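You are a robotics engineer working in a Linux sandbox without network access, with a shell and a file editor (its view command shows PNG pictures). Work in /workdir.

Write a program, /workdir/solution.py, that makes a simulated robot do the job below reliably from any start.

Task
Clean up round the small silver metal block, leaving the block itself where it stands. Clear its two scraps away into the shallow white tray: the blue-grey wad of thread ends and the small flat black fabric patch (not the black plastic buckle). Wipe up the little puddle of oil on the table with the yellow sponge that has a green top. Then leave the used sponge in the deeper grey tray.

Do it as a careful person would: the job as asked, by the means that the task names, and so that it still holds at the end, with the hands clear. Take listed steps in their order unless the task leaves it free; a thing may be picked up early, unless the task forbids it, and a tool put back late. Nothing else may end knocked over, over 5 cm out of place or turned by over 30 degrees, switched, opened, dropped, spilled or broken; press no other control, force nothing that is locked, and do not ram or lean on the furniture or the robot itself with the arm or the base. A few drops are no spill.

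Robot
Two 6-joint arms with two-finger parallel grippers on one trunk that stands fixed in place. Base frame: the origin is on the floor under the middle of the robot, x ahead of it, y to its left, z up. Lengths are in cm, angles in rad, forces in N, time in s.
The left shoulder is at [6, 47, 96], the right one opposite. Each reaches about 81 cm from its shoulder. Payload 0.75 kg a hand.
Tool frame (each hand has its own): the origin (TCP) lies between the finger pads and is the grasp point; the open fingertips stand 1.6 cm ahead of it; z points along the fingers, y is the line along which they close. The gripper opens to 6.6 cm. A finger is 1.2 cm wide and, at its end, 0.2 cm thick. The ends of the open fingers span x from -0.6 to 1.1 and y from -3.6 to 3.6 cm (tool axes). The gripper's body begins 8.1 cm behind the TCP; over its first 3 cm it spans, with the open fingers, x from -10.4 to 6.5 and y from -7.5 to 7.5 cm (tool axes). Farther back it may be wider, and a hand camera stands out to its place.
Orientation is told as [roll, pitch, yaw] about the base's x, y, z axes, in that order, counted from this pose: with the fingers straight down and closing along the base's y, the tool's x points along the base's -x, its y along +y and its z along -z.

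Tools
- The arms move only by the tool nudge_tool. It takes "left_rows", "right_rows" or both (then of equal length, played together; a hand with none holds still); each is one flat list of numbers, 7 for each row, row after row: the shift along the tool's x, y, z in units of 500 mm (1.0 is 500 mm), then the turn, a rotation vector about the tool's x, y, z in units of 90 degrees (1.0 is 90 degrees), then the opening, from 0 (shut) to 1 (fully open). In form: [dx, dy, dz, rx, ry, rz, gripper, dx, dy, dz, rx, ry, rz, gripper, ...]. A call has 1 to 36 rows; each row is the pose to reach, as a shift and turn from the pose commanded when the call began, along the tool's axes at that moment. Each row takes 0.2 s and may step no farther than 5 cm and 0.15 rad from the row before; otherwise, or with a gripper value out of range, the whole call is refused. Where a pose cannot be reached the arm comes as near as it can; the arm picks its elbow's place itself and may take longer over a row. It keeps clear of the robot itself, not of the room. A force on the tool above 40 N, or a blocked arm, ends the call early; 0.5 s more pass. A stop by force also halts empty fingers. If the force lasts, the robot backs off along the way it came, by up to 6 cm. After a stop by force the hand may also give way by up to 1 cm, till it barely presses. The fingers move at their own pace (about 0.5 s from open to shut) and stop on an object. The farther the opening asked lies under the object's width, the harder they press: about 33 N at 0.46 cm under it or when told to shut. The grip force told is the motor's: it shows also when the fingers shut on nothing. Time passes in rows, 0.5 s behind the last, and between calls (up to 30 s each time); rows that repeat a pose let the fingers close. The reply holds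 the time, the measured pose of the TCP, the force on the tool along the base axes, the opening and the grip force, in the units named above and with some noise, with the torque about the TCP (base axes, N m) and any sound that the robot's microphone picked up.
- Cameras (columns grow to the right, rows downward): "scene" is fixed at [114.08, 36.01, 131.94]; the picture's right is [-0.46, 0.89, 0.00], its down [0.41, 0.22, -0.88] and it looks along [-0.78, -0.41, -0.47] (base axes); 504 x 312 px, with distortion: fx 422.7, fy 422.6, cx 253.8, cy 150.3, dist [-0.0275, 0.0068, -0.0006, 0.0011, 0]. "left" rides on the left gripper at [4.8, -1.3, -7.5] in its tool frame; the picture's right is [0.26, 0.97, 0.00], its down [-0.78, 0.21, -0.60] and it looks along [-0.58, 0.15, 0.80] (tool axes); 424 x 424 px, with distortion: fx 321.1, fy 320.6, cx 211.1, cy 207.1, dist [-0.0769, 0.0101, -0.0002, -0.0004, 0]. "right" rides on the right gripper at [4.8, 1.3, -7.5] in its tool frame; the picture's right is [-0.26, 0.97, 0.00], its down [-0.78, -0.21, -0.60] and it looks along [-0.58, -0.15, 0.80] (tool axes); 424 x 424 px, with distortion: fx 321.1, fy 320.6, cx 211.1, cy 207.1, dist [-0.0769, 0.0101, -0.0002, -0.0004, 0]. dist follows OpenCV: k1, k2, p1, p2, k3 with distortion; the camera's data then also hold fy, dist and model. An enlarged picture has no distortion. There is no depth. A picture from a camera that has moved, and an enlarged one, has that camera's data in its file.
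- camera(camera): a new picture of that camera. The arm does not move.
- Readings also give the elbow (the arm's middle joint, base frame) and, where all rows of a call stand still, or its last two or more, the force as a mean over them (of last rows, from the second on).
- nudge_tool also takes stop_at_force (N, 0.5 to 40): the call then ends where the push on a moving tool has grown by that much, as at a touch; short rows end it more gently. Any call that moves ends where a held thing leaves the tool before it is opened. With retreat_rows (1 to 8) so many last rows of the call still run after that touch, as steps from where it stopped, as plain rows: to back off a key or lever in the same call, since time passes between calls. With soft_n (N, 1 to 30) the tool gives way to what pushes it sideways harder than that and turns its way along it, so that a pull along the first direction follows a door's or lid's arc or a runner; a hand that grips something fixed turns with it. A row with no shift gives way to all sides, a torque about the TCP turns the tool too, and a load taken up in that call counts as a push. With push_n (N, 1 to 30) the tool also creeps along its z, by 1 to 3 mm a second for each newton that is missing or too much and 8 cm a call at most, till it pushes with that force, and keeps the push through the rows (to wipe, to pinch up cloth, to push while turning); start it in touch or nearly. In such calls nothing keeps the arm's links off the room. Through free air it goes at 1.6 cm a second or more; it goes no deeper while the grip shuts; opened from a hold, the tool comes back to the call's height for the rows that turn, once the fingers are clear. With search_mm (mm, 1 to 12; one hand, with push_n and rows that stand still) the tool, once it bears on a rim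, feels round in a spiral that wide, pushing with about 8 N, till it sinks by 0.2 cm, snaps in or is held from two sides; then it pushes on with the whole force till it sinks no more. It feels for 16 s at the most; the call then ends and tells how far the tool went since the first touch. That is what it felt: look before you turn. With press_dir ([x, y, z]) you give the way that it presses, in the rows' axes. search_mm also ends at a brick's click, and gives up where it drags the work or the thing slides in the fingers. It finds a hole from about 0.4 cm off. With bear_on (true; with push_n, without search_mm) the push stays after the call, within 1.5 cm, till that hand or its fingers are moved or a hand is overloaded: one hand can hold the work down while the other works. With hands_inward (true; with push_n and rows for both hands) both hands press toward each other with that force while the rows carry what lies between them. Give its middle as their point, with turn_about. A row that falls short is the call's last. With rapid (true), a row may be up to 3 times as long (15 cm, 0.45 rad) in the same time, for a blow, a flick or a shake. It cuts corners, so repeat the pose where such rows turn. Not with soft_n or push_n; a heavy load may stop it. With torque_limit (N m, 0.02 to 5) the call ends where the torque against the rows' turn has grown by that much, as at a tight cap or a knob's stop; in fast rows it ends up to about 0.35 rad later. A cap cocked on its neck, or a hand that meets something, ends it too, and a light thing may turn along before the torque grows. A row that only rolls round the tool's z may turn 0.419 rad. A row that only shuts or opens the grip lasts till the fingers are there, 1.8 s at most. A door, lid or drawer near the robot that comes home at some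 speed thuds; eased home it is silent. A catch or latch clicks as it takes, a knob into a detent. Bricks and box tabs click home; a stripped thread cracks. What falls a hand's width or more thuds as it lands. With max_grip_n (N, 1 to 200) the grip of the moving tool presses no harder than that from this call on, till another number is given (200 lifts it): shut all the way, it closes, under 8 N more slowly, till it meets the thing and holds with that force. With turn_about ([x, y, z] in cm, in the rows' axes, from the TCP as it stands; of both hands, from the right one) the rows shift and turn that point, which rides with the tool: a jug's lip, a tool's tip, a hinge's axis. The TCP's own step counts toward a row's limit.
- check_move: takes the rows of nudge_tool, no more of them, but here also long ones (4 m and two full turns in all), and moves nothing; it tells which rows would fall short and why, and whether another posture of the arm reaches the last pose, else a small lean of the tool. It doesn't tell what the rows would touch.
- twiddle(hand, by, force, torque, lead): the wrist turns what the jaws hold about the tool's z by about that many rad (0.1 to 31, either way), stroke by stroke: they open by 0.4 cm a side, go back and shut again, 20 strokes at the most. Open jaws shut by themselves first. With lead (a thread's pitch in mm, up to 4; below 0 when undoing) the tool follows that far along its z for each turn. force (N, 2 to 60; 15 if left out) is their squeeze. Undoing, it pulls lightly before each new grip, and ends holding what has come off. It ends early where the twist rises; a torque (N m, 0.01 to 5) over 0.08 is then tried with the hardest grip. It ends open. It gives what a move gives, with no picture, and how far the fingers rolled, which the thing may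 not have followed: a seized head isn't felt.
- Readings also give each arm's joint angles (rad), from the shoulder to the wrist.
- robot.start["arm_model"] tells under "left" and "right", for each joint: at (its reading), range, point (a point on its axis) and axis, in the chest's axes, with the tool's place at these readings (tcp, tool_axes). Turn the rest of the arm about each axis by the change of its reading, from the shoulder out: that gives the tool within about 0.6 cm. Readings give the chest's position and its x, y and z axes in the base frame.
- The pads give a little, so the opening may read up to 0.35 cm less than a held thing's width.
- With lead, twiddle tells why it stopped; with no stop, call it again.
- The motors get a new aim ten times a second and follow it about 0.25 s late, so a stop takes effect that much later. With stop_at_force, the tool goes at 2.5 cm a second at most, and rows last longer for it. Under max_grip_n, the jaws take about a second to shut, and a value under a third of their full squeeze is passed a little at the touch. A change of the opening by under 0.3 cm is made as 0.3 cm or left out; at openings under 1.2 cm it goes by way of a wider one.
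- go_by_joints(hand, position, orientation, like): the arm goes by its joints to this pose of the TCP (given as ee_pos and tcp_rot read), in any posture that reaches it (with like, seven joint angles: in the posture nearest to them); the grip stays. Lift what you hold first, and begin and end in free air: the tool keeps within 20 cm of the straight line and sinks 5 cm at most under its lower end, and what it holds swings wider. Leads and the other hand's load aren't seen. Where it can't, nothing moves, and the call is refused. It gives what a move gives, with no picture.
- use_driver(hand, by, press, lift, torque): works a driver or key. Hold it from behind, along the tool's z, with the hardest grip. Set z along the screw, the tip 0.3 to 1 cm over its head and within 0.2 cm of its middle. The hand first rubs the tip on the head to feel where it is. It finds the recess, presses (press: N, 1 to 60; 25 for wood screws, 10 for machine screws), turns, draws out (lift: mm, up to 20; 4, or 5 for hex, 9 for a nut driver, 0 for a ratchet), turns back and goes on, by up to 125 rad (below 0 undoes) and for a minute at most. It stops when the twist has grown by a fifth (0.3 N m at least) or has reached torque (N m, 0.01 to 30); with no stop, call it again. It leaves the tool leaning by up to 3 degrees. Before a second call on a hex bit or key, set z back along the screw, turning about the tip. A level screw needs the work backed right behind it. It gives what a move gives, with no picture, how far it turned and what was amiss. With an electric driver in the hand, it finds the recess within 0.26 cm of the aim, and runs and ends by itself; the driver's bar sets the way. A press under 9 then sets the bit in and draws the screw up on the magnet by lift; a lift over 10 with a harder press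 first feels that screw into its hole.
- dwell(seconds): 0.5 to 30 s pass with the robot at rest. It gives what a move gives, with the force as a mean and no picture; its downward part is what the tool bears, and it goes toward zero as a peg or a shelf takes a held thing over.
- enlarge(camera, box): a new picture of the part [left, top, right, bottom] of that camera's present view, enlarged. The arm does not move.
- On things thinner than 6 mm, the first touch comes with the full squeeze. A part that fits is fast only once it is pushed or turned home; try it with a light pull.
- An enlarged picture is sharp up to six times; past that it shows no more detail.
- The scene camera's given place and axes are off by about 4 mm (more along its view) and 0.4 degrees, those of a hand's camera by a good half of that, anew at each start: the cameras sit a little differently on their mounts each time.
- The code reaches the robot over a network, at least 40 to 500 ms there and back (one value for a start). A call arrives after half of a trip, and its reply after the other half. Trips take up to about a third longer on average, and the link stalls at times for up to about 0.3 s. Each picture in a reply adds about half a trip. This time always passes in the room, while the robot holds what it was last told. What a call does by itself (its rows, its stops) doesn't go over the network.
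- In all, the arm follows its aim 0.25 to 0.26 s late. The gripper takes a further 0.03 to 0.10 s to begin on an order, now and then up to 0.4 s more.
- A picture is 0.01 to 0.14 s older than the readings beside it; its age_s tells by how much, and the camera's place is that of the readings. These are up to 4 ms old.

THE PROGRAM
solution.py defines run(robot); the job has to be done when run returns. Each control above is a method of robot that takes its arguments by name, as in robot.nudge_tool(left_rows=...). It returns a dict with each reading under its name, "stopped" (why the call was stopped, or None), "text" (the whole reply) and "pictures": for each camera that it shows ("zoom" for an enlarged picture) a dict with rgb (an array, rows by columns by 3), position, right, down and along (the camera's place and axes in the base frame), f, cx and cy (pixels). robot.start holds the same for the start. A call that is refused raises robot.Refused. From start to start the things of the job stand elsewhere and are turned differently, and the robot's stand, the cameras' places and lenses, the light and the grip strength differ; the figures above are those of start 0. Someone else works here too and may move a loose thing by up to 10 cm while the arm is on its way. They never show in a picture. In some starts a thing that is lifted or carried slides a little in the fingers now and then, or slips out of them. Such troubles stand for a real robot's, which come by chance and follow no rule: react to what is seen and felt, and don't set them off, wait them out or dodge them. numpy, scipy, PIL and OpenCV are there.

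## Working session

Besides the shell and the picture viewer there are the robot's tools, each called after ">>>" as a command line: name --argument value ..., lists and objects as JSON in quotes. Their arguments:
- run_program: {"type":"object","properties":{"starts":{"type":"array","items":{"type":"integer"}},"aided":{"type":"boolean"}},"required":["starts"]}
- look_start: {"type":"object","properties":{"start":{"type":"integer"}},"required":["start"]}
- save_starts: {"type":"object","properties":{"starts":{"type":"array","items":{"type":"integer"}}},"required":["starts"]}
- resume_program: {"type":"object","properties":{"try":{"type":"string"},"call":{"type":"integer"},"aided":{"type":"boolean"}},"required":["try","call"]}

Start 0 reads:
time_s: 0.0
left_ee_pos: [32.36, 14.46, 102.08]
left_tcp_rot: [0.01, 0.009, -0.003]
left_wrist_force: [1.1, 0.4, -0.4]
left_ft_torque: [-0.02, -0.03, 0.03]
left_grip_width: 6.6
left_gripper_force: 0.0
left_joint angles: [0.89, 0.215, 0.0, 1.422, 0.0, 1.518, 0.887]
left_elbow: [13.7, 37.51, 124.0]
right_ee_pos: [30.55, -17.95, 111.42]
right_tcp_rot: [-0.009, 0.007, 0.002]
right_wrist_force: [-0.1, -0.3, -0.5]
right_ft_torque: [-0.01, 0.01, 0.04]
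right_grip_width: 6.6
right_gripper_force: 0.1
right_joint angles: [0.869, 0.099, 0.0, 1.265, 0.002, 1.789, 0.867]
right_elbow: [11.7, -40.19, 125.3]
chest position: [-0.01, -0.0, 96.0]
chest axes: [[1.0, 0.0, 0.0], [0.0, 1.0, 0.0], [0.0, 0.0, 1.0]]
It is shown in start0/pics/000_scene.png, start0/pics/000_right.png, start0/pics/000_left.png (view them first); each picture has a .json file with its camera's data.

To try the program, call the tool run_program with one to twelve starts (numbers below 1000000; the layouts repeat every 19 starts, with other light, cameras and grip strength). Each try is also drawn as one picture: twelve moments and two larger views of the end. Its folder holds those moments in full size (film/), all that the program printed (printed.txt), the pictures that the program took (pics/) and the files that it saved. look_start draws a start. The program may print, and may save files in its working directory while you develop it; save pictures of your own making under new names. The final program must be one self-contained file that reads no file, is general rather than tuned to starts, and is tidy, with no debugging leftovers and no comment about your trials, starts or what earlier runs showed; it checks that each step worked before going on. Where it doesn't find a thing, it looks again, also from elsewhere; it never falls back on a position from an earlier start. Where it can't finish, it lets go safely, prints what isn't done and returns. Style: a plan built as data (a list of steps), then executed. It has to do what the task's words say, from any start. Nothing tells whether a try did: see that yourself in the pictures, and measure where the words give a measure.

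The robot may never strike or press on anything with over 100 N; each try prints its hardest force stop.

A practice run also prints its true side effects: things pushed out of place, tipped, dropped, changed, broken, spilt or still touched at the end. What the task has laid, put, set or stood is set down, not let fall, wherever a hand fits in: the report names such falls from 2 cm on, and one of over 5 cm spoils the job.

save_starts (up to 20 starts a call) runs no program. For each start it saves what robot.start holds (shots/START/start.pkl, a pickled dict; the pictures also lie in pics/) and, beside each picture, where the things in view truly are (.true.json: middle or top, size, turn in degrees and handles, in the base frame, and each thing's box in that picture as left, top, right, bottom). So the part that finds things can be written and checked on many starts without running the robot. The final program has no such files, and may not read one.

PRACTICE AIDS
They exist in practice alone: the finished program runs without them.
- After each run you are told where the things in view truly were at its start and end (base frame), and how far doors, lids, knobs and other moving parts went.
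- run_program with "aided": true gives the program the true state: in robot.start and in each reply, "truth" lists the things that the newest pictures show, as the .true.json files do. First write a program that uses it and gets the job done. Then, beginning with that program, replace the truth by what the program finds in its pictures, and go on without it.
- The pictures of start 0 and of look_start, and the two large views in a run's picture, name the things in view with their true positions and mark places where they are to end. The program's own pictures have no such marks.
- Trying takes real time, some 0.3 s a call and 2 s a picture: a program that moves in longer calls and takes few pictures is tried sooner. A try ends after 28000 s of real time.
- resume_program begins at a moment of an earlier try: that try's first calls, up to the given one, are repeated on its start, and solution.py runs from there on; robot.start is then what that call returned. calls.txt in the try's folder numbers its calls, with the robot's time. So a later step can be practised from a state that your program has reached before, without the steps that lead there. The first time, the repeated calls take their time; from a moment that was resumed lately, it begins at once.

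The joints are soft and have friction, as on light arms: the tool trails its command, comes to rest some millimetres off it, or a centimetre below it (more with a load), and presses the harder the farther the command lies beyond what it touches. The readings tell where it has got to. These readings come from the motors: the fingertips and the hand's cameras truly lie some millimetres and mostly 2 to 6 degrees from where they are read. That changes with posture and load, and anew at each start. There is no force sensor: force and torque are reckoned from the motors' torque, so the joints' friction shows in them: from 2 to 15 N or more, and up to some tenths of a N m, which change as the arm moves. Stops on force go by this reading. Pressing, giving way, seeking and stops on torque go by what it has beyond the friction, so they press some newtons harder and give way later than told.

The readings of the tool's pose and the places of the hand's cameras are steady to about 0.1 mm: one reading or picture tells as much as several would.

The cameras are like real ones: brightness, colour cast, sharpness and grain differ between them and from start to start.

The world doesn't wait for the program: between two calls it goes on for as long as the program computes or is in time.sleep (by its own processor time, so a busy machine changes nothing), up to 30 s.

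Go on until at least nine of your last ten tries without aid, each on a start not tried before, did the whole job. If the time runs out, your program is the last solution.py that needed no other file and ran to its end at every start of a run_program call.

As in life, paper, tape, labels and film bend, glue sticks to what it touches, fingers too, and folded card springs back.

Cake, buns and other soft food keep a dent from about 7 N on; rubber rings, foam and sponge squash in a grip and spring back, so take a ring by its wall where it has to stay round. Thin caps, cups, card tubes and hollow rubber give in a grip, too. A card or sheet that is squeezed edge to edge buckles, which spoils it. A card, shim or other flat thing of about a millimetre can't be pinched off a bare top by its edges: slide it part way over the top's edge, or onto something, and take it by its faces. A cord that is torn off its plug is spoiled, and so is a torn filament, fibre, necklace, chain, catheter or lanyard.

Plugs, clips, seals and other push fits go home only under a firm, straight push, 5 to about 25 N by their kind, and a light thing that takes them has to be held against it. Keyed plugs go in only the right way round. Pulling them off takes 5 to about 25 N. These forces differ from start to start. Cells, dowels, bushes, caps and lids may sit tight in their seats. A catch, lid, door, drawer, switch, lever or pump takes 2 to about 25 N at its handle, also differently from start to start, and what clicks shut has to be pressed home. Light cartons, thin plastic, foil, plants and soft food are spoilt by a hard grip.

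```bash
cd /workdir; ls -laR . | head -50; cat start0/pics/*.json; nproc; python3 -V; python3 -c "import cv2,scipy,numpy;print(cv2.__version__,scipy.__version__,numpy.__version__)"
```

```text
.:
total 16
drwxr-xr-x  4 agent agent 4096 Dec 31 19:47 .
drwxr-xr-x 22 root  root  4096 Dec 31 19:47 ..
drwxr-xr-x  2 agent agent 4096 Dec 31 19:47 pics
drwxr-xr-x  3 agent agent 4096 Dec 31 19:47 start0

./pics:
total 8
drwxr-xr-x 2 agent agent 4096 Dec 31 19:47 .
drwxr-xr-x 4 agent agent 4096 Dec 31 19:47 ..

./start0:
total 12
drwxr-xr-x 3 agent agent 4096 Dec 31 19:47 .
drwxr-xr-x 4 agent agent 4096 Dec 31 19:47 ..
drwxr-xr-x 2 agent agent 4096 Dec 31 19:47 pics

./start0/pics:
total 688
drwxr-xr-x 2 agent agent   4096 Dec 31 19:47 .
drwxr-xr-x 3 agent agent   4096 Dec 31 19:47 ..
-rw-r--r-- 1 agent agent    276 Jan  1  1970 000_left.json
-rw-r--r-- 1 agent agent 211185 Jan  1  1970 000_left.png
-rw-r--r-- 1 agent agent    277 Jan  1  1970 000_right.json
-rw-r--r-- 1 agent agent 263640 Jan  1  1970 000_right.png
-rw-r--r-- 1 agent agent    276 Jan  1  1970 000_scene.json
-rw-r--r-- 1 agent agent 203715 Jan  1  1970 000_scene.png
{"position": [27.62, 13.15, 109.59], "right": [-0.2542, 0.9671, 0.0138], "down": [0.7811, 0.1969, 0.5926], "along": [0.5703, 0.1614, -0.8054], "f": 321.1, "cx": 211.1, "cy": 207.1, "fy": 320.6, "dist": [-0.0769, 0.0101, -0.0002, -0.0004, 0], "model": "radial", "age_s": 0.043}{"position": [25.94, -16.61, 118.87], "right": [0.2535, 0.9673, -0.0094], "down": [0.781, -0.1989, 0.592], "along": [0.5708, -0.1575, -0.8059], "f": 321.1, "cx": 211.1, "cy": 207.1, "fy": 320.6, "dist": [-0.0769, 0.0101, -0.0002, -0.0004, 0], "model": "radial", "age_s": 0.017}{"position": [114.08, 36.01, 131.94], "right": [-0.4648, 0.8854, 0.0], "down": [0.4148, 0.2177, -0.8835],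 "along": [-0.7823, -0.4107, -0.4684], "f": 422.7, "cx": 253.8, "cy": 150.3, "fy": 422.6, "dist": [-0.0275, 0.0068, -0.0006, 0.0011, 0], "model": "radial", "age_s": 0.023}2
Python 3.13.15
4.12.0 1.16.1 2.3.5
```

View /workdir/start0/pics/000_scene.png

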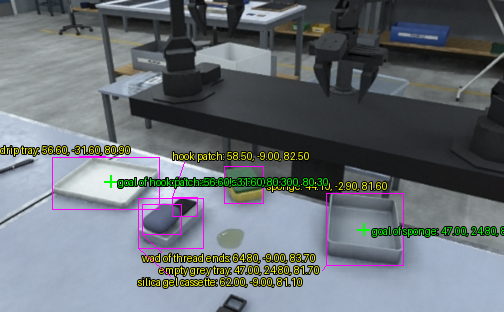

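View /workdir/start0/pics/000_right.png

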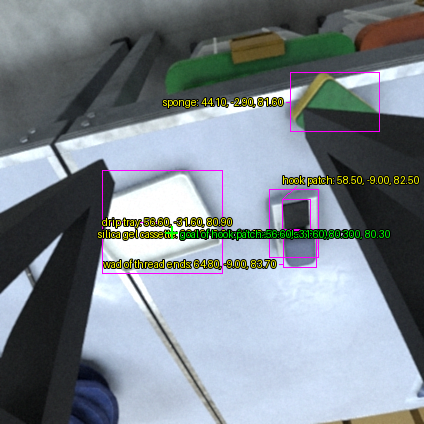

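View /workdir/start0/pics/000_left.png

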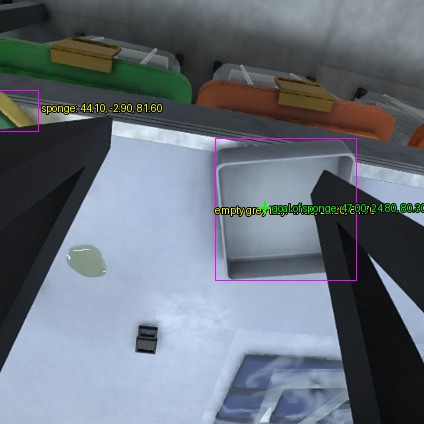

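>>> save_starts --starts '[0,1,2,3,4,5,6,7,8,9,10,11,12,13,14,15,16,17,18]'

```text
shots/0: start.pkl, pics/000_scene.true.json, pics/000_right.true.json, pics/000_left.true.json
shots/1: start.pkl, pics/000_scene.true.json, pics/000_right.true.json, pics/000_left.true.json
shots/2: start.pkl, pics/000_scene.true.json, pics/000_right.true.json, pics/000_left.true.json
shots/3: start.pkl, pics/000_scene.true.json, pics/000_right.true.json, pics/000_left.true.json
shots/4: start.pkl, pics/000_scene.true.json, pics/000_right.true.json, pics/000_left.true.json
shots/5: start.pkl, pics/000_scene.true.json, pics/000_right.true.json, pics/000_left.true.json
shots/6: start.pkl, pics/000_scene.true.json, pics/000_right.true.json, pics/000_left.true.json
shots/7: start.pkl, pics/000_scene.true.json, pics/000_right.true.json, pics/000_left.true.json
shots/8: start.pkl, pics/000_scene.true.json, pics/000_right.true.json, pics/000_left.true.json
shots/9: start.pkl, pics/000_scene.true.json, pics/000_right.true.json, pics/000_left.true.json
shots/10: start.pkl, pics/000_scene.true.json, pics/000_right.true.json, pics/000_left.true.json
shots/11: start.pkl, pics/000_scene.true.json, pics/000_right.true.json, pics/000_left.true.json
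shots/12: start.pkl, pics/000_scene.true.json, pics/000_right.true.json, pics/000_left.true.json
shots/13: start.pkl, pics/000_scene.true.json, pics/000_right.true.json, pics/000_left.true.json
shots/14: start.pkl, pics/000_scene.true.json, pics/000_right.true.json, pics/000_left.true.json
shots/15: start.pkl, pics/000_scene.true.json, pics/000_right.true.json, pics/000_left.true.json
shots/16: start.pkl, pics/000_scene.true.json, pics/000_right.true.json, pics/000_left.true.json
shots/17: start.pkl, pics/000_scene.true.json, pics/000_right.true.json, pics/000_left.true.json
shots/18: start.pkl, pics/000_scene.true.json, pics/000_right.true.json, pics/000_left.true.json
```

```bash
cd /workdir; ls shots/0 shots/0/pics; cat shots/0/pics/000_scene.true.json; echo; python3 -c "
import pickle,pprint
d=pickle.load(open('shots/0/start.pkl','rb'))
for k,v in d.items():
    if k=='pictures':
        for c,p in v.items(): print(c,{a:(b if a!='rgb' else b.shape) for a,b in p.items()})
    else: print(k,':',v)
"
python3 -c "
from PIL import Image
for part,r in enumerate([range(0,9),range(9,18),range(18,19)]):
    W=Image.new('RGB',(504*3,312*3))
    for j,i in enumerate(r):
        W.paste(Image.open(f'shots/{i}/pics/000_scene.png'),(504*(j%3),312*(j//3)))
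    W.save(f'pics/scene{part}.png')
"
```

```text
shots/0:
pics
start.pkl

shots/0/pics:
000_left.json
000_left.png
000_left.true.json
000_right.json
000_right.png
000_right.true.json
000_scene.json
000_scene.png
000_scene.true.json
{"time_s": 0.0, "things": [{"name": "wad of thread ends", "centre": [64.8, -9.0, 83.7], "size": [7.0, 5.0, 3.0], "yaw": 0.0, "tilt": 0, "foot_top_z": [82.2, 85.2], "box": [142, 204, 181, 234]}, {"name": "drip tray", "top": [56.6, -31.6, 80.3], "size": [17.8, 13.8], "yaw": 99.0}, {"name": "hook patch", "centre": [58.5, -9.0, 82.5], "size": [5.0, 4.0, 0.6], "yaw": 0.0, "tilt": 0, "foot_top_z": [82.2, 82.8], "box": [172, 197, 197, 216]}, {"name": "sponge", "centre": [44.1, -2.9, 81.6], "corners": [[45.0, 2.4, 81.7], [38.8, -4.1, 82.9], [43.2, -8.2, 80.3], [49.4, -1.7, 80.3]], "top_z": 83.2, "box": [224, 166, 263, 203]}, {"name": "empty grey tray", "top": [47.0, 24.8, 80.3], "size": [11.8, 14.8], "yaw": -74.0}, {"name": "empty grey tray", "centre": [47.0, 24.8, 81.7], "size": [13.0, 16.0, 3.5], "yaw": -74.0, "tilt": 0, "foot_top_z": [80.0, 83.5], "box": [326, 193, 403, 265]}, {"name": "drip tray", "centre": [56.6, -31.6, 80.9], "size": [19.0, 15.0, 1.8], "yaw": 99.0, "tilt": 0, "foot_top_z": [80.0, 81.8], "box": [52, 157, 159, 209]}, {"name": "silica gel cassette", "centre": [62.0, -9.0, 81.1], "size": [12.0, 7.0, 2.2], "yaw": 0.0, "tilt": 0, "foot_top_z": [80.0, 82.2], "box": [138, 198, 203, 248]}]}
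stopped : None
text : time_s: 0.0
left_ee_pos: [32.36, 14.46, 102.08]
left_tcp_rot: [0.01, 0.009, -0.003]
left_wrist_force: [1.1, 0.4, -0.4]
left_ft_torque: [-0.02, -0.03, 0.03]
left_grip_width: 6.6
left_gripper_force: 0.0
left_joint angles: [0.89, 0.215, 0.0, 1.422, 0.0, 1.518, 0.887]
left_elbow: [13.7, 37.51, 124.0]
right_ee_pos: [30.55, -17.95, 111.42]
right_tcp_rot: [-0.009, 0.007, 0.002]
right_wrist_force: [-0.1, -0.3, -0.5]
right_ft_torque: [-0.01, 0.01, 0.04]
right_grip_width: 6.6
right_gripper_force: 0.1
right_joint angles: [0.869, 0.099, 0.0, 1.265, 0.002, 1.789, 0.867]
right_elbow: [11.7, -40.19, 125.3]
chest position: [-0.01, -0.0, 96.0]
chest axes: [[1.0, 0.0, 0.0], [0.0, 1.0, 0.0], [0.0, 0.0, 1.0]]
time_s : 0.0
left_ee_pos : [32.36, 14.46, 102.08]
left_tcp_rot : [0.01, 0.009, -0.003]
left_wrist_force : [1.1, 0.4, -0.4]
left_ft_torque : [-0.02, -0.03, 0.03]
left_grip_width : 6.6
left_gripper_force : 0.0
left_joint angles : [0.89, 0.215, 0.0, 1.422, 0.0, 1.518, 0.887]
left_elbow : [13.7, 37.51, 124.0]
right_ee_pos : [30.55, -17.95, 111.42]
right_tcp_rot : [-0.009, 0.007, 0.002]
right_wrist_force : [-0.1, -0.3, -0.5]
right_ft_torque : [-0.01, 0.01, 0.04]
right_grip_width : 6.6
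right_gripper_force : 0.1
right_joint angles : [0.869, 0.099, 0.0, 1.265, 0.002, 1.789, 0.867]
right_elbow : [11.7, -40.19, 125.3]
chest position : [-0.01, -0.0, 96.0]
chest axes : [[1.0, 0.0, 0.0], [0.0, 1.0, 0.0], [0.0, 0.0, 1.0]]
scene {'position': array([114.08,  36.01, 131.94]), 'right': array([-0.4648,  0.8854,  0.    ]), 'down': array([ 0.4148,  0.2177, -0.8835]), 'along': array([-0.7823, -0.4107, -0.4684]), 'f': 422.7, 'cx': 253.8, 'cy': 150.3, 'fy': 422.6, 'dist': array([-0.0275,  0.0068, -0.0006,  0.0011,  0.    ]), 'model': 'radial', 'age_s': 0.023, 'rgb': (312, 504, 3)}
right {'position': array([ 25.94, -16.61, 118.87]), 'right': array([ 0.2535,  0.9673, -0.0094]), 'down': array([ 0.781 , -0.1989,  0.592 ]), 'along': array([ 0.5708, -0.1575, -0.8059]), 'f': 321.1, 'cx': 211.1, 'cy': 207.1, 'fy': 320.6, 'dist': array([-0.0769,  0.0101, -0.0002, -0.0004,  0.    ]), 'model': 'radial', 'age_s': 0.017, 'rgb': (424, 424, 3)}
left {'position': array([ 27.62,  13.15, 109.59]), 'right': array([-0.2542,  0.9671,  0.0138]), 'down': array([0.7811, 0.1969, 0.5926]), 'along': array([ 0.5703,  0.1614, -0.8054]), 'f': 321.1, 'cx': 211.1, 'cy': 207.1, 'fy': 320.6, 'dist': array([-0.0769,  0.0101, -0.0002, -0.0004,  0.    ]), 'model': 'radial', 'age_s': 0.043, 'rgb': (424, 424, 3)}
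arm_model : {'left': {'at': [0.89047, 0.21502, 0.0, 1.42192, 0.0, 1.51861, 0.88663], 'range': [[-3.05433, 3.05433], [-1.81514, 1.22173], [0.0, 0.0], [0.03491, 3.10669], [-3.05433, 3.05433], [-1.8326, 2.19911], [-3.05433, 3.05433]], 'point': [[6.0, 47.0, -4.8], [6.0, 47.0, 0.0], [6.0, 47.0, 0.0], [13.69, 37.5, 28.04], [26.24, 21.99, 26.72], [32.52, 14.23, 26.05], [32.43, 14.35, 15.58]], 'axis': [[0.0, 0.0, -1.0], [0.7773, 0.6291, 0.0], [0.0, 0.0, 0.0], [0.7773, 0.6291, 0.0], [-0.6277, 0.7756, 0.0661], [0.7773, 0.6291, 0.0001], [0.0087, -0.0109, 0.9999]], 'slides': [False, False, False, False, False, False, False], 'tcp': [32.35, 14.45, 6.08], 'tool_axes': [[-1.0, 0.0029, 0.0079], [0.003, 0.9999, 0.0108], [-0.0079, 0.0109, -0.9999]]}, 'right': {'at': [0.86865, 0.09896, 0.0, 1.26589, 0.00087, 1.78844, 0.86691], 'range': [[-3.05433, 3.05433], [-1.81514, 1.22173], [0.0, 0.0], [0.03491, 3.10669], [-3.05433, 3.05433], [-1.8326, 2.19911], [-3.05433, 3.05433]], 'point': [[6.0, -47.0, -4.81], [6.0, -47.0, 0.0], [6.0, -47.0, 0.0], [11.74, -40.21, 29.26], [24.39, -25.27, 33.35], [30.71, -17.79, 35.4], [30.62, -17.88, 24.93]], 'axis': [[0.0, 0.0, 1.0], [-0.7634, 0.6459, 0.0], [0.0, 0.0, 0.0], [-0.7634, 0.6459, 0.0], [0.6322, 0.7473, 0.2045], [-0.7636, 0.6457, 0.0009], [-0.0083, -0.0084, -0.9999]], 'slides': [False, False, False, False, False, False, False], 'tcp': [30.55, -17.96, 15.43], 'tool_axes': [[-1.0, -0.001, 0.0075], [-0.0011, 1.0, -0.0084], [-0.0075, -0.0084, -0.9999]]}}
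```

View /workdir/pics/scene0.png

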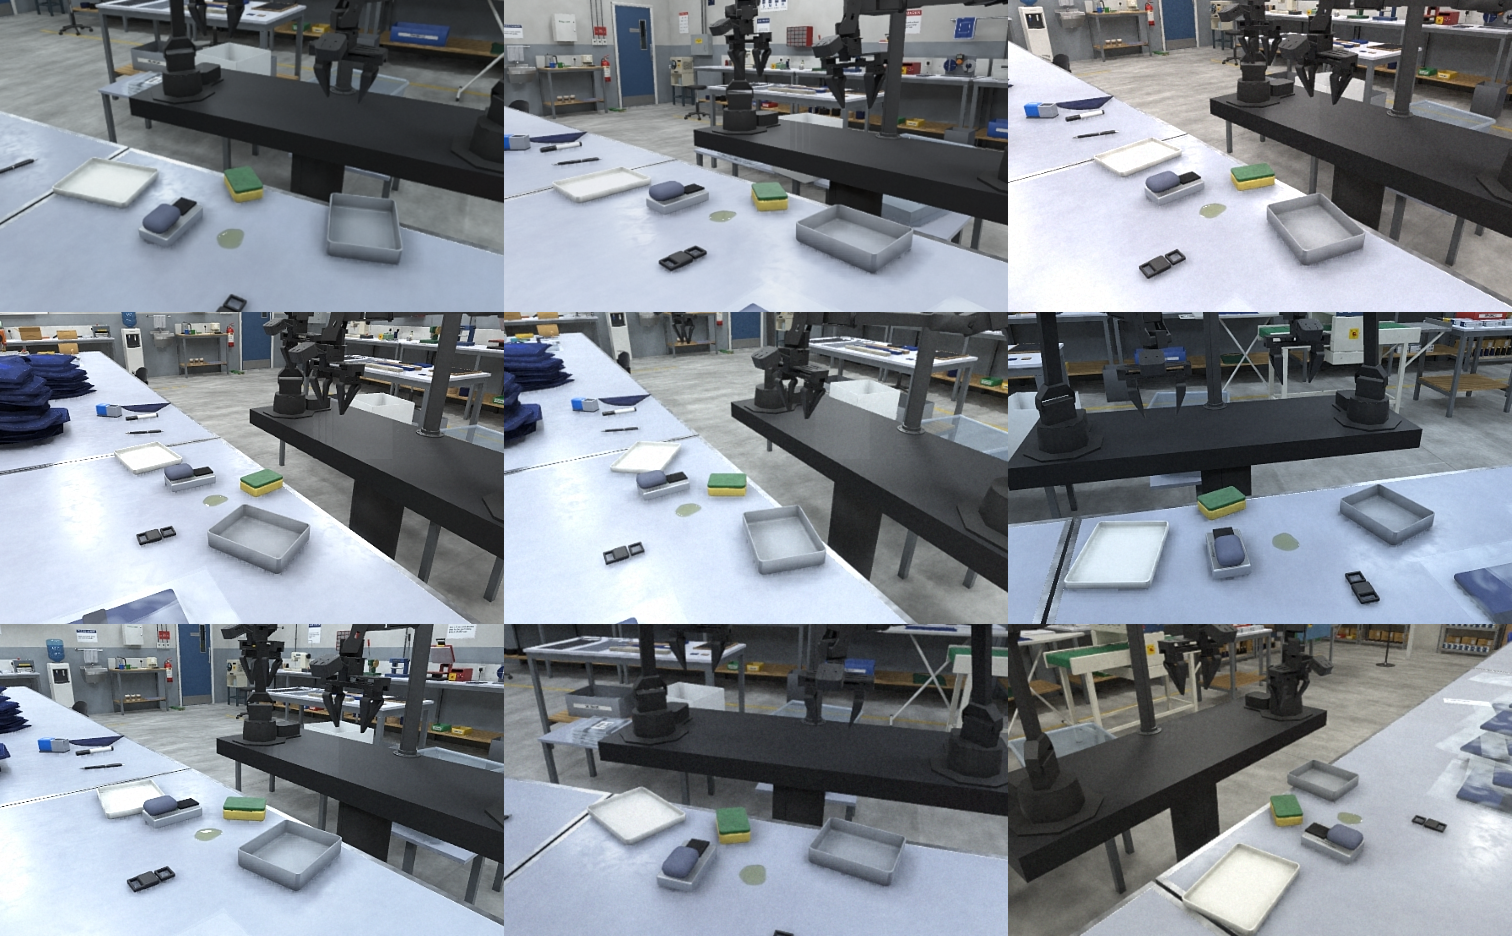

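View /workdir/pics/scene1.png

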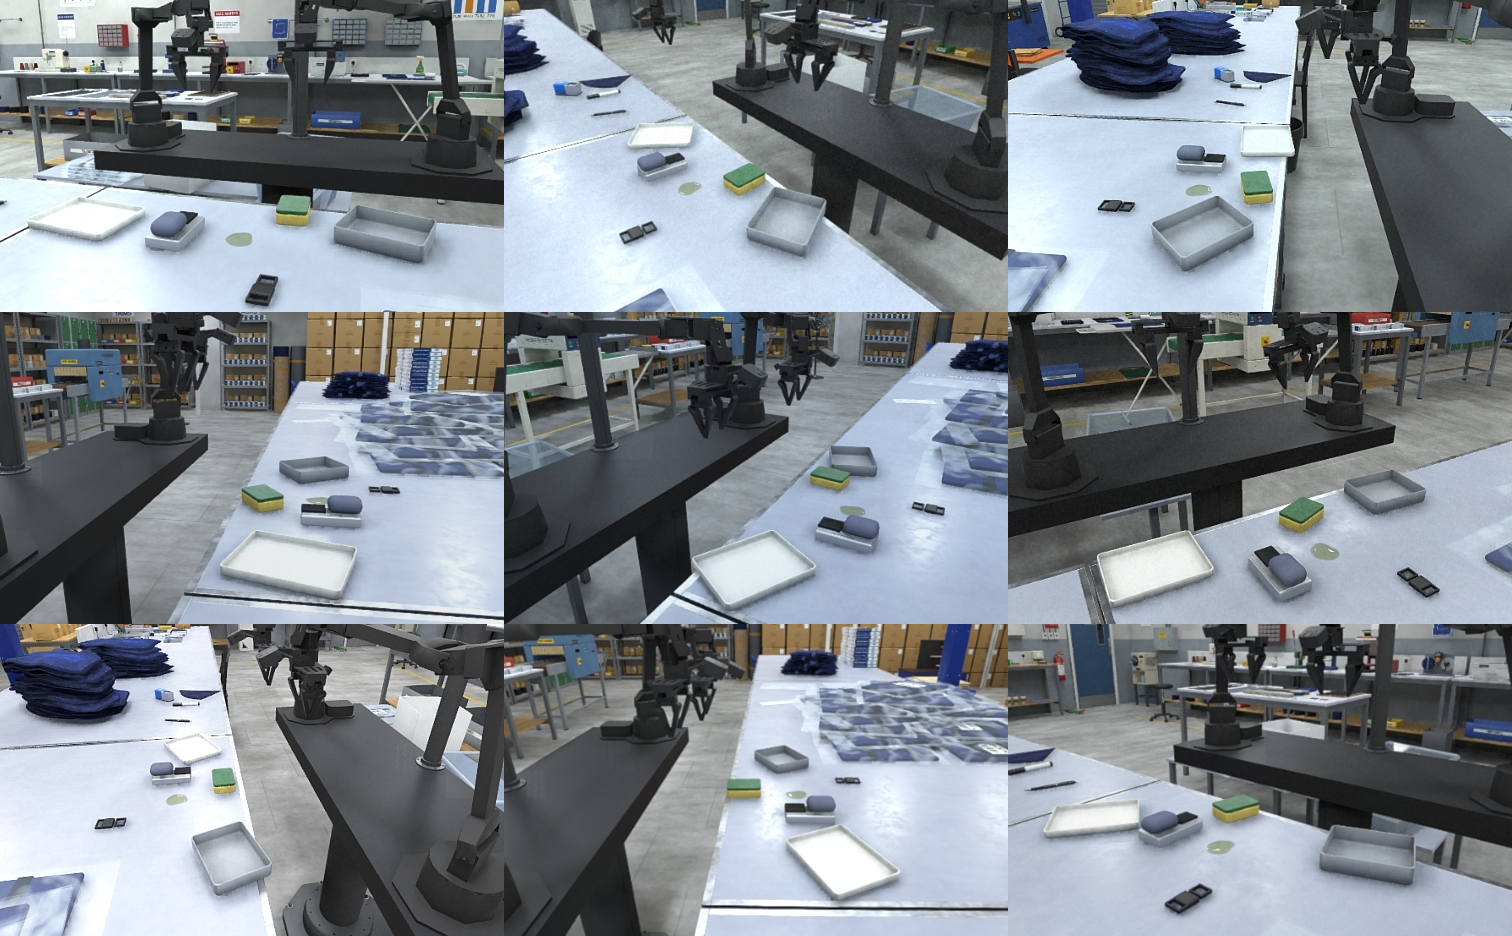

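```bash
cd /workdir; python3 -c "
import json,pickle
for i in range(19):
    d=pickle.load(open(f'shots/{i}/start.pkl','rb'))
    T={}
    for c in ['scene','left','right']:
        for t in json.load(open(f'shots/{i}/pics/000_{c}.true.json'))['things']:
            if 'centre' in t: T[t['name']]=t
    print(i,'L',d['left_ee_pos'],'R',d['right_ee_pos'],d['left_tcp_rot'],d['right_tcp_rot'],'chest',d['chest position'], 'cam',d['pictures']['scene']['position'],d['pictures']['scene']['f'],d['pictures']['left']['f'], d['arm_model']['left']['point'][1])
    for n,t in sorted(T.items()):
        print('    ',n,t['centre'],t.get('size'),t.get('yaw'),t.get('foot_top_z'),t.get('corners',''),t.get('top_z',''))
"
python3 -c "
from PIL import Image
for c in ['left','right']:
    W=Image.new('RGB',(424*4,424*3))
    for j,i in enumerate(range(1,13)):
        W.paste(Image.open(f'shots/{i}/pics/000_{c}.png'),(424*(j%4),424*(j//4)))
    W.save(f'pics/{c}.png')
"
```

```text
0 L [32.36, 14.46, 102.08] R [30.55, -17.95, 111.42] [0.01, 0.009, -0.003] [-0.009, 0.007, 0.002] chest [-0.01, -0.0, 96.0] cam [114.08  36.01 131.94] 422.7 321.1 [6.0, 47.0, 0.0]
     drip tray [56.6, -31.6, 80.9] [19.0, 15.0, 1.8] 99.0 [80.0, 81.8]  
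     empty grey tray [47.0, 24.8, 81.7] [13.0, 16.0, 3.5] -74.0 [80.0, 83.5]  
     hook patch [58.5, -9.0, 82.5] [5.0, 4.0, 0.6] 0.0 [82.2, 82.8]  
     silica gel cassette [62.0, -9.0, 81.1] [12.0, 7.0, 2.2] 0.0 [80.0, 82.2]  
     sponge [44.1, -2.9, 81.6] None None None [[45.0, 2.4, 81.7], [38.8, -4.1, 82.9], [43.2, -8.2, 80.3], [49.4, -1.7, 80.3]] 83.2
     wad of thread ends [64.8, -9.0, 83.7] [7.0, 5.0, 3.0] 0.0 [82.2, 85.2]  
1 L [31.95, 15.31, 102.08] R [31.16, -16.87, 107.25] [0.011, 0.009, -0.002] [-0.009, 0.005, 0.002] chest [0.01, -0.0, 96.0] cam [110.81  60.27 113.18] 399.8 321.1 [6.0, 47.0, 0.0]
     empty grey tray [52.5, 28.7, 81.7] [13.0, 16.0, 3.5] -3.0 [80.0, 83.5]  
     hook patch [58.5, -9.0, 82.5] [5.0, 4.0, 0.6] 0.0 [82.2, 82.8]  
     silica gel cassette [62.0, -9.0, 81.1] [12.0, 7.0, 2.2] 0.0 [80.0, 82.2]  
     sponge [48.0, 5.2, 81.6] None None None [[48.3, 10.6, 81.7], [42.9, 3.4, 82.9], [47.7, -0.2, 80.3], [53.1, 7.0, 80.3]] 83.2
     wad of thread ends [64.8, -9.0, 83.7] [7.0, 5.0, 3.0] 0.0 [82.2, 85.2]  
2 L [34.13, 9.36, 102.06] R [31.68, -15.93, 106.34] [0.009, 0.009, -0.002] [-0.009, 0.007, 0.002] chest [0.01, 0.0, 95.99] cam [ 96.66  61.34 123.11] 371.6 321.1 [6.0, 47.0, 0.0]
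     drip tray [60.4, -32.1, 80.9] [19.0, 15.0, 1.8] 8.0 [80.0, 81.8]  
     empty grey tray [50.0, 22.6, 81.7] [13.0, 16.0, 3.5] 162.0 [80.0, 83.5]  
     hook patch [58.5, -9.0, 82.5] [5.0, 4.0, 0.6] 0.0 [82.2, 82.8]  
     silica gel cassette [62.0, -9.0, 81.1] [12.0, 7.0, 2.2] 0.0 [80.0, 82.2]  
     sponge [45.4, -0.8, 81.6] None None None [[42.3, 3.6, 80.3], [40.1, -2.0, 80.3], [48.5, -5.2, 82.9], [50.7, 0.4, 80.3]] 83.2
     wad of thread ends [64.8, -9.0, 83.7] [7.0, 5.0, 3.0] 0.0 [82.2, 85.2]  
3 L [33.41, 11.76, 102.0] R [26.8, -11.15, 106.89] [0.012, 0.009, 0.0] [-0.009, 0.005, 0.003] chest [0.0, 0.01, 96.0] cam [ 87.26  74.11 120.93] 356.1 321.1 [6.0, 47.0, 0.0]
     empty grey tray [58.9, 23.3, 81.7] [13.0, 16.0, 3.5] -150.0 [80.0, 83.5]  
     hook patch [58.5, -9.0, 82.5] [5.0, 4.0, 0.6] 0.0 [82.2, 82.8]  
     silica gel cassette [62.0, -9.0, 81.1] [12.0, 7.0, 2.2] 0.0 [80.0, 82.2]  
     sponge [46.9, 2.7, 81.6] None None None [[50.7, 6.5, 80.3], [41.9, 4.8, 80.3], [43.1, -1.1, 81.7], [51.9, 0.6, 82.9]] 83.2
     wad of thread ends [64.8, -9.0, 83.7] [7.0, 5.0, 3.0] 0.0 [82.2, 85.2]  
4 L [34.17, 9.27, 102.07] R [31.3, -73.34, 108.24] [0.009, 0.007, -0.003] [0.026, 0.026, 0.002] chest [-0.01, 0.01, 96.0] cam [ 80.44  71.79 126.67] 354.8 321.1 [6.0, 47.0, 0.0]
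     empty grey tray [47.8, 24.3, 81.7] [13.0, 16.0, 3.5] 164.0 [80.0, 83.5]  
     foam panel [53.1, -96.0, 80.5] [23.8, 19.0, 0.9] 0.0 [80.0, 80.9]  
     hook patch [58.5, -9.0, 82.5] [5.0, 4.0, 0.6] 0.0 [82.2, 82.8]  
     marker pen [60.0, -79.0, 80.9] [13.5, 2.0, 1.8] 0.0 [80.0, 81.8]  
     silica gel cassette [62.0, -9.0, 81.1] [12.0, 7.0, 2.2] 0.0 [80.0, 82.2]  
     sponge [47.9, -0.4, 81.6] None None None [[45.6, 4.5, 80.3], [42.5, -0.7, 81.7], [50.2, -5.3, 82.9], [53.3, -0.1, 80.3]] 83.2
     wad of thread ends [64.8, -9.0, 83.7] [7.0, 5.0, 3.0] 0.0 [82.2, 85.2]  
5 L [32.62, 13.84, 106.27] R [36.98, -19.59, 102.15] [0.011, 0.009, 0.0] [-0.005, 0.007, 0.002] chest [-0.0, -0.01, 96.0] cam [127.32 -17.34 130.87] 422.7 321.1 [6.0, 47.0, 0.0]
     drip tray [57.0, -28.7, 80.9] [19.0, 15.0, 1.8] 168.0 [80.0, 81.8]  
     empty grey tray [57.1, 26.6, 81.7] [13.0, 16.0, 3.5] -69.0 [80.0, 83.5]  
     hook patch [58.5, -9.0, 82.5] [5.0, 4.0, 0.6] 0.0 [82.2, 82.8]  
     silica gel cassette [62.0, -9.0, 81.1] [12.0, 7.0, 2.2] 0.0 [80.0, 82.2]  
     sponge [44.3, -7.4, 81.6] None None None [[45.6, -2.2, 80.3], [39.9, -4.2, 81.7], [43.0, -12.6, 82.9], [48.7, -10.6, 80.3]] 83.2
     wad of thread ends [64.8, -9.0, 83.7] [7.0, 5.0, 3.0] 0.0 [82.2, 85.2]  
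6 L [31.85, 15.55, 102.16] R [31.67, -15.9, 109.46] [0.009, 0.005, -0.002] [-0.009, 0.009, 0.0] chest [-0.01, 0.0, 95.99] cam [ 95.02  64.06 116.3 ] 370.2 321.1 [6.0, 47.0, 0.0]
     empty grey tray [53.0, 21.0, 81.7] [13.0, 16.0, 3.5] 104.0 [80.0, 83.5]  
     hook patch [58.5, -9.0, 82.5] [5.0, 4.0, 0.6] 0.0 [82.2, 82.8]  
     silica gel cassette [62.0, -9.0, 81.1] [12.0, 7.0, 2.2] 0.0 [80.0, 82.2]  
     sponge [47.9, 0.0, 81.6] None None None [[46.7, 5.3, 80.3], [42.6, 0.9, 81.7], [49.1, -5.3, 82.9], [53.2, -0.9, 81.7]] 83.2
     wad of thread ends [64.8, -9.0, 83.7] [7.0, 5.0, 3.0] 0.0 [82.2, 85.2]  
7 L [33.31, 12.04, 102.09] R [30.14, -18.62, 111.46] [0.011, 0.007, -0.002] [-0.007, 0.007, 0.002] chest [0.03, -0.0, 95.99] cam [119.61  21.98 130.59] 422.7 321.1 [6.0, 47.0, 0.0]
     drip tray [48.3, -28.5, 80.9] [19.0, 15.0, 1.8] -118.0 [80.0, 81.8]  
     empty grey tray [48.8, 20.9, 81.7] [13.0, 16.0, 3.5] -12.0 [80.0, 83.5]  
     hook patch [58.5, -9.0, 82.5] [5.0, 4.0, 0.6] 0.0 [82.2, 82.8]  
     silica gel cassette [62.0, -9.0, 81.1] [12.0, 7.0, 2.2] 0.0 [80.0, 82.2]  
     sponge [47.4, -5.4, 81.6] None None None [[50.1, -0.7, 81.7], [42.1, -4.7, 82.9], [44.7, -10.1, 80.3], [52.7, -6.1, 80.3]] 83.2
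     wad of thread ends [64.8, -9.0, 83.7] [7.0, 5.0, 3.0] 0.0 [82.2, 85.2]  
8 L [34.85, 6.32, 101.98] R [28.93, -20.45, 111.68] [0.012, 0.009, -0.002] [-0.009, 0.005, 0.002] chest [-0.01, 0.01, 96.01] cam [ 92.82 -76.19 132.11] 385.8 321.1 [6.0, 47.0, 0.0]
     drip tray [55.3, -35.6, 80.9] [19.0, 15.0, 1.8] 99.0 [80.0, 81.8]  
     empty grey tray [46.0, 8.9, 81.7] [13.0, 16.0, 3.5] -94.0 [80.0, 83.5]  
     hook patch [58.5, -14.0, 82.5] [5.0, 4.0, 0.6] 0.0 [82.2, 82.8]  
     silica gel cassette [62.0, -14.0, 81.1] [12.0, 7.0, 2.2] 0.0 [80.0, 82.2]  
     sponge [47.0, -10.3, 81.6] None None None [[45.8, -5.1, 80.3], [41.7, -9.4, 81.7], [48.2, -15.5, 82.9], [52.3, -11.2, 80.3]] 83.2
     wad of thread ends [64.8, -14.0, 83.7] [7.0, 5.0, 3.0] 0.0 [82.2, 85.2]  
9 L [27.18, 10.06, 107.07] R [31.3, -16.6, 106.15] [0.01, 0.007, 0.0] [-0.01, 0.007, 0.002] chest [-0.0, 0.0, 96.01] cam [129.76  26.46 115.01] 422.7 321.1 [6.0, 47.0, 0.0]
     drip tray [60.5, -30.2, 80.9] [19.0, 15.0, 1.8] 84.0 [80.0, 81.8]  
     empty grey tray [52.9, 29.5, 81.7] [13.0, 16.0, 3.5] -16.0 [80.0, 83.5]  
     hook patch [58.5, -9.0, 82.5] [5.0, 4.0, 0.6] 0.0 [82.2, 82.8]  
     silica gel cassette [62.0, -9.0, 81.1] [12.0, 7.0, 2.2] 0.0 [80.0, 82.2]  
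     sponge [46.4, 10.8, 81.6] None None None [[50.6, 14.1, 81.7], [41.7, 13.4, 80.3], [42.2, 7.5, 81.7], [51.1, 8.2, 82.9]] 83.2
     wad of thread ends [64.8, -9.0, 83.7] [7.0, 5.0, 3.0] 0.0 [82.2, 85.2]  
10 L [32.34, 14.53, 105.89] R [32.3, -72.04, 100.94] [0.007, 0.005, 0.0] [0.024, 0.024, 0.002] chest [0.0, 0.01, 96.0] cam [ 87.35  71.38 131.63] 346.1 321.1 [6.0, 47.0, 0.0]
     empty grey tray [48.5, 28.3, 81.7] [13.0, 16.0, 3.5] -60.0 [80.0, 83.5]  
     foam panel [53.1, -96.0, 80.5] [23.8, 19.0, 0.9] 0.0 [80.0, 80.9]  
     hook patch [58.5, -9.0, 82.5] [5.0, 4.0, 0.6] 0.0 [82.2, 82.8]  
     marker pen [60.0, -79.0, 80.9] [13.5, 2.0, 1.8] 0.0 [80.0, 81.8]  
     pen [63.5, -58.0, 80.5] [14.2, 1.2, 1.0] -17.0 [80.0, 81.0]  
     sponge [47.4, 9.7, 81.6] None None None [[51.5, 13.2, 80.3], [42.6, 12.1, 81.7], [43.3, 6.2, 80.3], [52.2, 7.3, 80.3]] 83.2
     wad of thread ends [64.8, -9.0, 83.7] [7.0, 5.0, 3.0] 0.0 [82.2, 85.2]  
11 L [26.72, 11.39, 108.5] R [31.25, -16.64, 109.98] [0.01, 0.005, -0.001] [-0.009, 0.007, 0.002] chest [-0.01, -0.01, 96.0] cam [ 37.58  77.84 128.58] 381.4 321.1 [6.0, 47.0, 0.0]
     drip tray [46.3, -25.0, 80.9] [19.0, 15.0, 1.8] -83.0 [80.0, 81.8]  
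     empty grey tray [54.8, 19.7, 81.7] [13.0, 16.0, 3.5] 136.0 [80.0, 83.5]  
     hook patch [58.5, -9.0, 82.5] [5.0, 4.0, 0.6] 0.0 [82.2, 82.8]  
     silica gel cassette [62.0, -9.0, 81.1] [12.0, 7.0, 2.2] 0.0 [80.0, 82.2]  
     sponge [46.3, 2.5, 81.6] None None None [[48.1, 7.6, 80.3], [42.3, 6.1, 81.7], [44.5, -2.6, 82.9], [50.3, -1.1, 80.3]] 83.2
     wad of thread ends [64.8, -9.0, 83.7] [7.0, 5.0, 3.0] 0.0 [82.2, 85.2]  
12 L [27.52, 9.31, 105.78] R [34.01, -24.42, 108.26] [0.01, 0.005, 0.0] [-0.007, 0.007, 0.001] chest [-0.0, -0.01, 96.0] cam [ 57.39 -96.6  112.99] 418.7 321.1 [6.0, 47.0, 0.0]
     drip tray [55.0, -34.5, 80.9] [19.0, 15.0, 1.8] 165.0 [80.0, 81.8]  
     empty grey tray [58.5, 19.6, 81.7] [13.0, 16.0, 3.5] 120.0 [80.0, 83.5]  
     hook patch [58.5, -14.0, 82.5] [5.0, 4.0, 0.6] 0.0 [82.2, 82.8]  
     silica gel cassette [62.0, -14.0, 81.1] [12.0, 7.0, 2.2] 0.0 [80.0, 82.2]  
     sponge [46.9, -6.5, 81.6] None None None [[46.8, -1.1, 80.3], [41.9, -4.5, 81.7], [47.0, -11.9, 82.9], [51.9, -8.5, 81.7]] 83.2
     wad of thread ends [64.8, -14.0, 83.7] [7.0, 5.0, 3.0] 0.0 [82.2, 85.2]  
13 L [37.16, 19.25, 102.09] R [32.65, -13.72, 102.05] [0.009, 0.009, -0.002] [-0.011, 0.005, 0.0] chest [0.0, 0.01, 96.01] cam [ 78.3 -78.9 126.9] 386.2 321.1 [6.0, 47.0, 0.0]
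     buckle [76.0, 12.0, 80.5] [7.2, 3.4, 1.1] 0.0 [80.0, 81.1]  
     drip tray [49.4, -27.5, 80.9] [19.0, 15.0, 1.8] -120.0 [80.0, 81.8]  
     empty grey tray [52.0, 30.5, 81.7] [13.0, 16.0, 3.5] 21.0 [80.0, 83.5]  
     hook patch [58.5, -9.0, 82.5] [5.0, 4.0, 0.6] 0.0 [82.2, 82.8]  
     silica gel cassette [62.0, -9.0, 81.1] [12.0, 7.0, 2.2] 0.0 [80.0, 82.2]  
     sponge [50.1, 15.3, 81.6] None None None [[45.9, 18.7, 80.3], [45.4, 12.7, 80.3], [54.3, 11.9, 81.7], [54.8, 17.9, 80.3]] 83.2
     wad of thread ends [64.8, -9.0, 83.7] [7.0, 5.0, 3.0] 0.0 [82.2, 85.2]  
14 L [27.2, 10.14, 107.6] R [28.96, -20.38, 113.56] [0.012, 0.007, -0.002] [-0.005, 0.005, 0.0] chest [0.01, 0.0, 96.02] cam [115.02 -47.26 131.72] 422.7 321.1 [6.0, 47.0, 0.0]
     drip tray [48.5, -33.6, 80.9] [19.0, 15.0, 1.8] -91.0 [80.0, 81.8]  
     empty grey tray [48.7, 25.1, 81.7] [13.0, 16.0, 3.5] -5.0 [80.0, 83.5]  
     hook patch [58.5, -14.0, 82.5] [5.0, 4.0, 0.6] 0.0 [82.2, 82.8]  
     sponge [47.7, 0.8, 81.6] None None None [[48.9, 6.1, 80.3], [43.3, 3.9, 80.3], [46.5, -4.5, 82.9], [52.1, -2.3, 80.3]] 83.2
     wad of thread ends [64.8, -14.0, 83.7] [7.0, 5.0, 3.0] 0.0 [82.2, 85.2]  
15 L [26.88, 11.0, 108.26] R [31.32, -16.63, 108.82] [0.01, 0.005, 0.0] [-0.009, 0.007, 0.0] chest [-0.03, -0.0, 95.98] cam [ 48.98  80.31 133.72] 318.4 321.1 [6.0, 47.0, 0.0]
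     drip tray [56.0, -28.3, 80.9] [19.0, 15.0, 1.8] 117.0 [80.0, 81.8]  
     empty grey tray [46.6, 28.8, 81.7] [13.0, 16.0, 3.5] 18.0 [80.0, 83.5]  
     hook patch [58.5, -9.0, 82.5] [5.0, 4.0, 0.6] 0.0 [82.2, 82.8]  
     silica gel cassette [62.0, -9.0, 81.1] [12.0, 7.0, 2.2] 0.0 [80.0, 82.2]  
     sponge [46.0, -2.8, 81.6] None None None [[48.9, 1.7, 81.7], [42.9, 1.6, 80.3], [43.1, -7.4, 80.3], [49.1, -7.2, 80.3]] 83.2
     wad of thread ends [64.8, -9.0, 83.7] [7.0, 5.0, 3.0] 0.0 [82.2, 85.2]  
16 L [33.86, 10.42, 102.02] R [32.24, -14.7, 104.97] [0.01, 0.009, -0.002] [-0.011, 0.007, 0.002] chest [0.0, 0.01, 96.0] cam [ 50.68 -86.36 125.05] 352.0 321.1 [6.0, 47.0, 0.0]
     drip tray [66.1, -27.0, 80.9] [19.0, 15.0, 1.8] -65.0 [80.0, 81.8]  
     empty grey tray [56.4, 27.0, 81.7] [13.0, 16.0, 3.5] 29.0 [80.0, 83.5]  
     hook patch [58.5, -9.0, 82.5] [5.0, 4.0, 0.6] 0.0 [82.2, 82.8]  
     silica gel cassette [62.0, -9.0, 81.1] [12.0, 7.0, 2.2] 0.0 [80.0, 82.2]  
     sponge [45.1, 3.8, 81.6] None None None [[49.5, 6.9, 80.3], [40.5, 6.6, 80.3], [40.7, 0.6, 81.7], [49.7, 1.0, 82.9]] 83.2
     wad of thread ends [64.8, -9.0, 83.7] [7.0, 5.0, 3.0] 0.0 [82.2, 85.2]  
17 L [27.85, 8.31, 108.23] R [31.5, -16.25, 110.1] [0.011, 0.005, 0.0] [-0.009, 0.009, 0.002] chest [0.01, -0.0, 96.02] cam [114.63  56.67 118.62] 422.7 321.1 [6.0, 47.0, 0.0]
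     empty grey tray [47.0, 28.4, 81.7] [13.0, 16.0, 3.5] -162.0 [80.0, 83.5]  
     hook patch [58.5, -9.0, 82.5] [5.0, 4.0, 0.6] 0.0 [82.2, 82.8]  
     silica gel cassette [62.0, -9.0, 81.1] [12.0, 7.0, 2.2] 0.0 [80.0, 82.2]  
     sponge [45.7, -5.4, 81.6] None None None [[42.0, -1.4, 80.3], [40.6, -7.3, 80.3], [49.3, -9.4, 81.7], [50.8, -3.5, 80.3]] 83.2
     wad of thread ends [64.8, -9.0, 83.7] [7.0, 5.0, 3.0] 0.0 [82.2, 85.2]  
18 L [27.83, 8.26, 105.95] R [31.01, -17.1, 111.27] [0.014, 0.005, -0.002] [-0.009, 0.005, 0.002] chest [-0.0, -0.0, 96.01] cam [ 98.75  58.15 125.47] 390.0 321.1 [6.0, 47.0, 0.0]
     drip tray [59.6, -27.9, 80.9] [19.0, 15.0, 1.8] -27.0 [80.0, 81.8]  
     empty grey tray [47.3, 23.8, 81.7] [13.0, 16.0, 3.5] 174.0 [80.0, 83.5]  
     hook patch [58.5, -9.0, 82.5] [5.0, 4.0, 0.6] 0.0 [82.2, 82.8]  
     silica gel cassette [62.0, -9.0, 81.1] [12.0, 7.0, 2.2] 0.0 [80.0, 82.2]  
     sponge [47.7, 1.8, 81.6] None None None [[48.0, 7.2, 80.3], [42.8, 4.1, 80.3], [47.4, -3.6, 81.7], [52.6, -0.5, 80.3]] 83.2
     wad of thread ends [64.8, -9.0, 83.7] [7.0, 5.0, 3.0] 0.0 [82.2, 85.2]  
```

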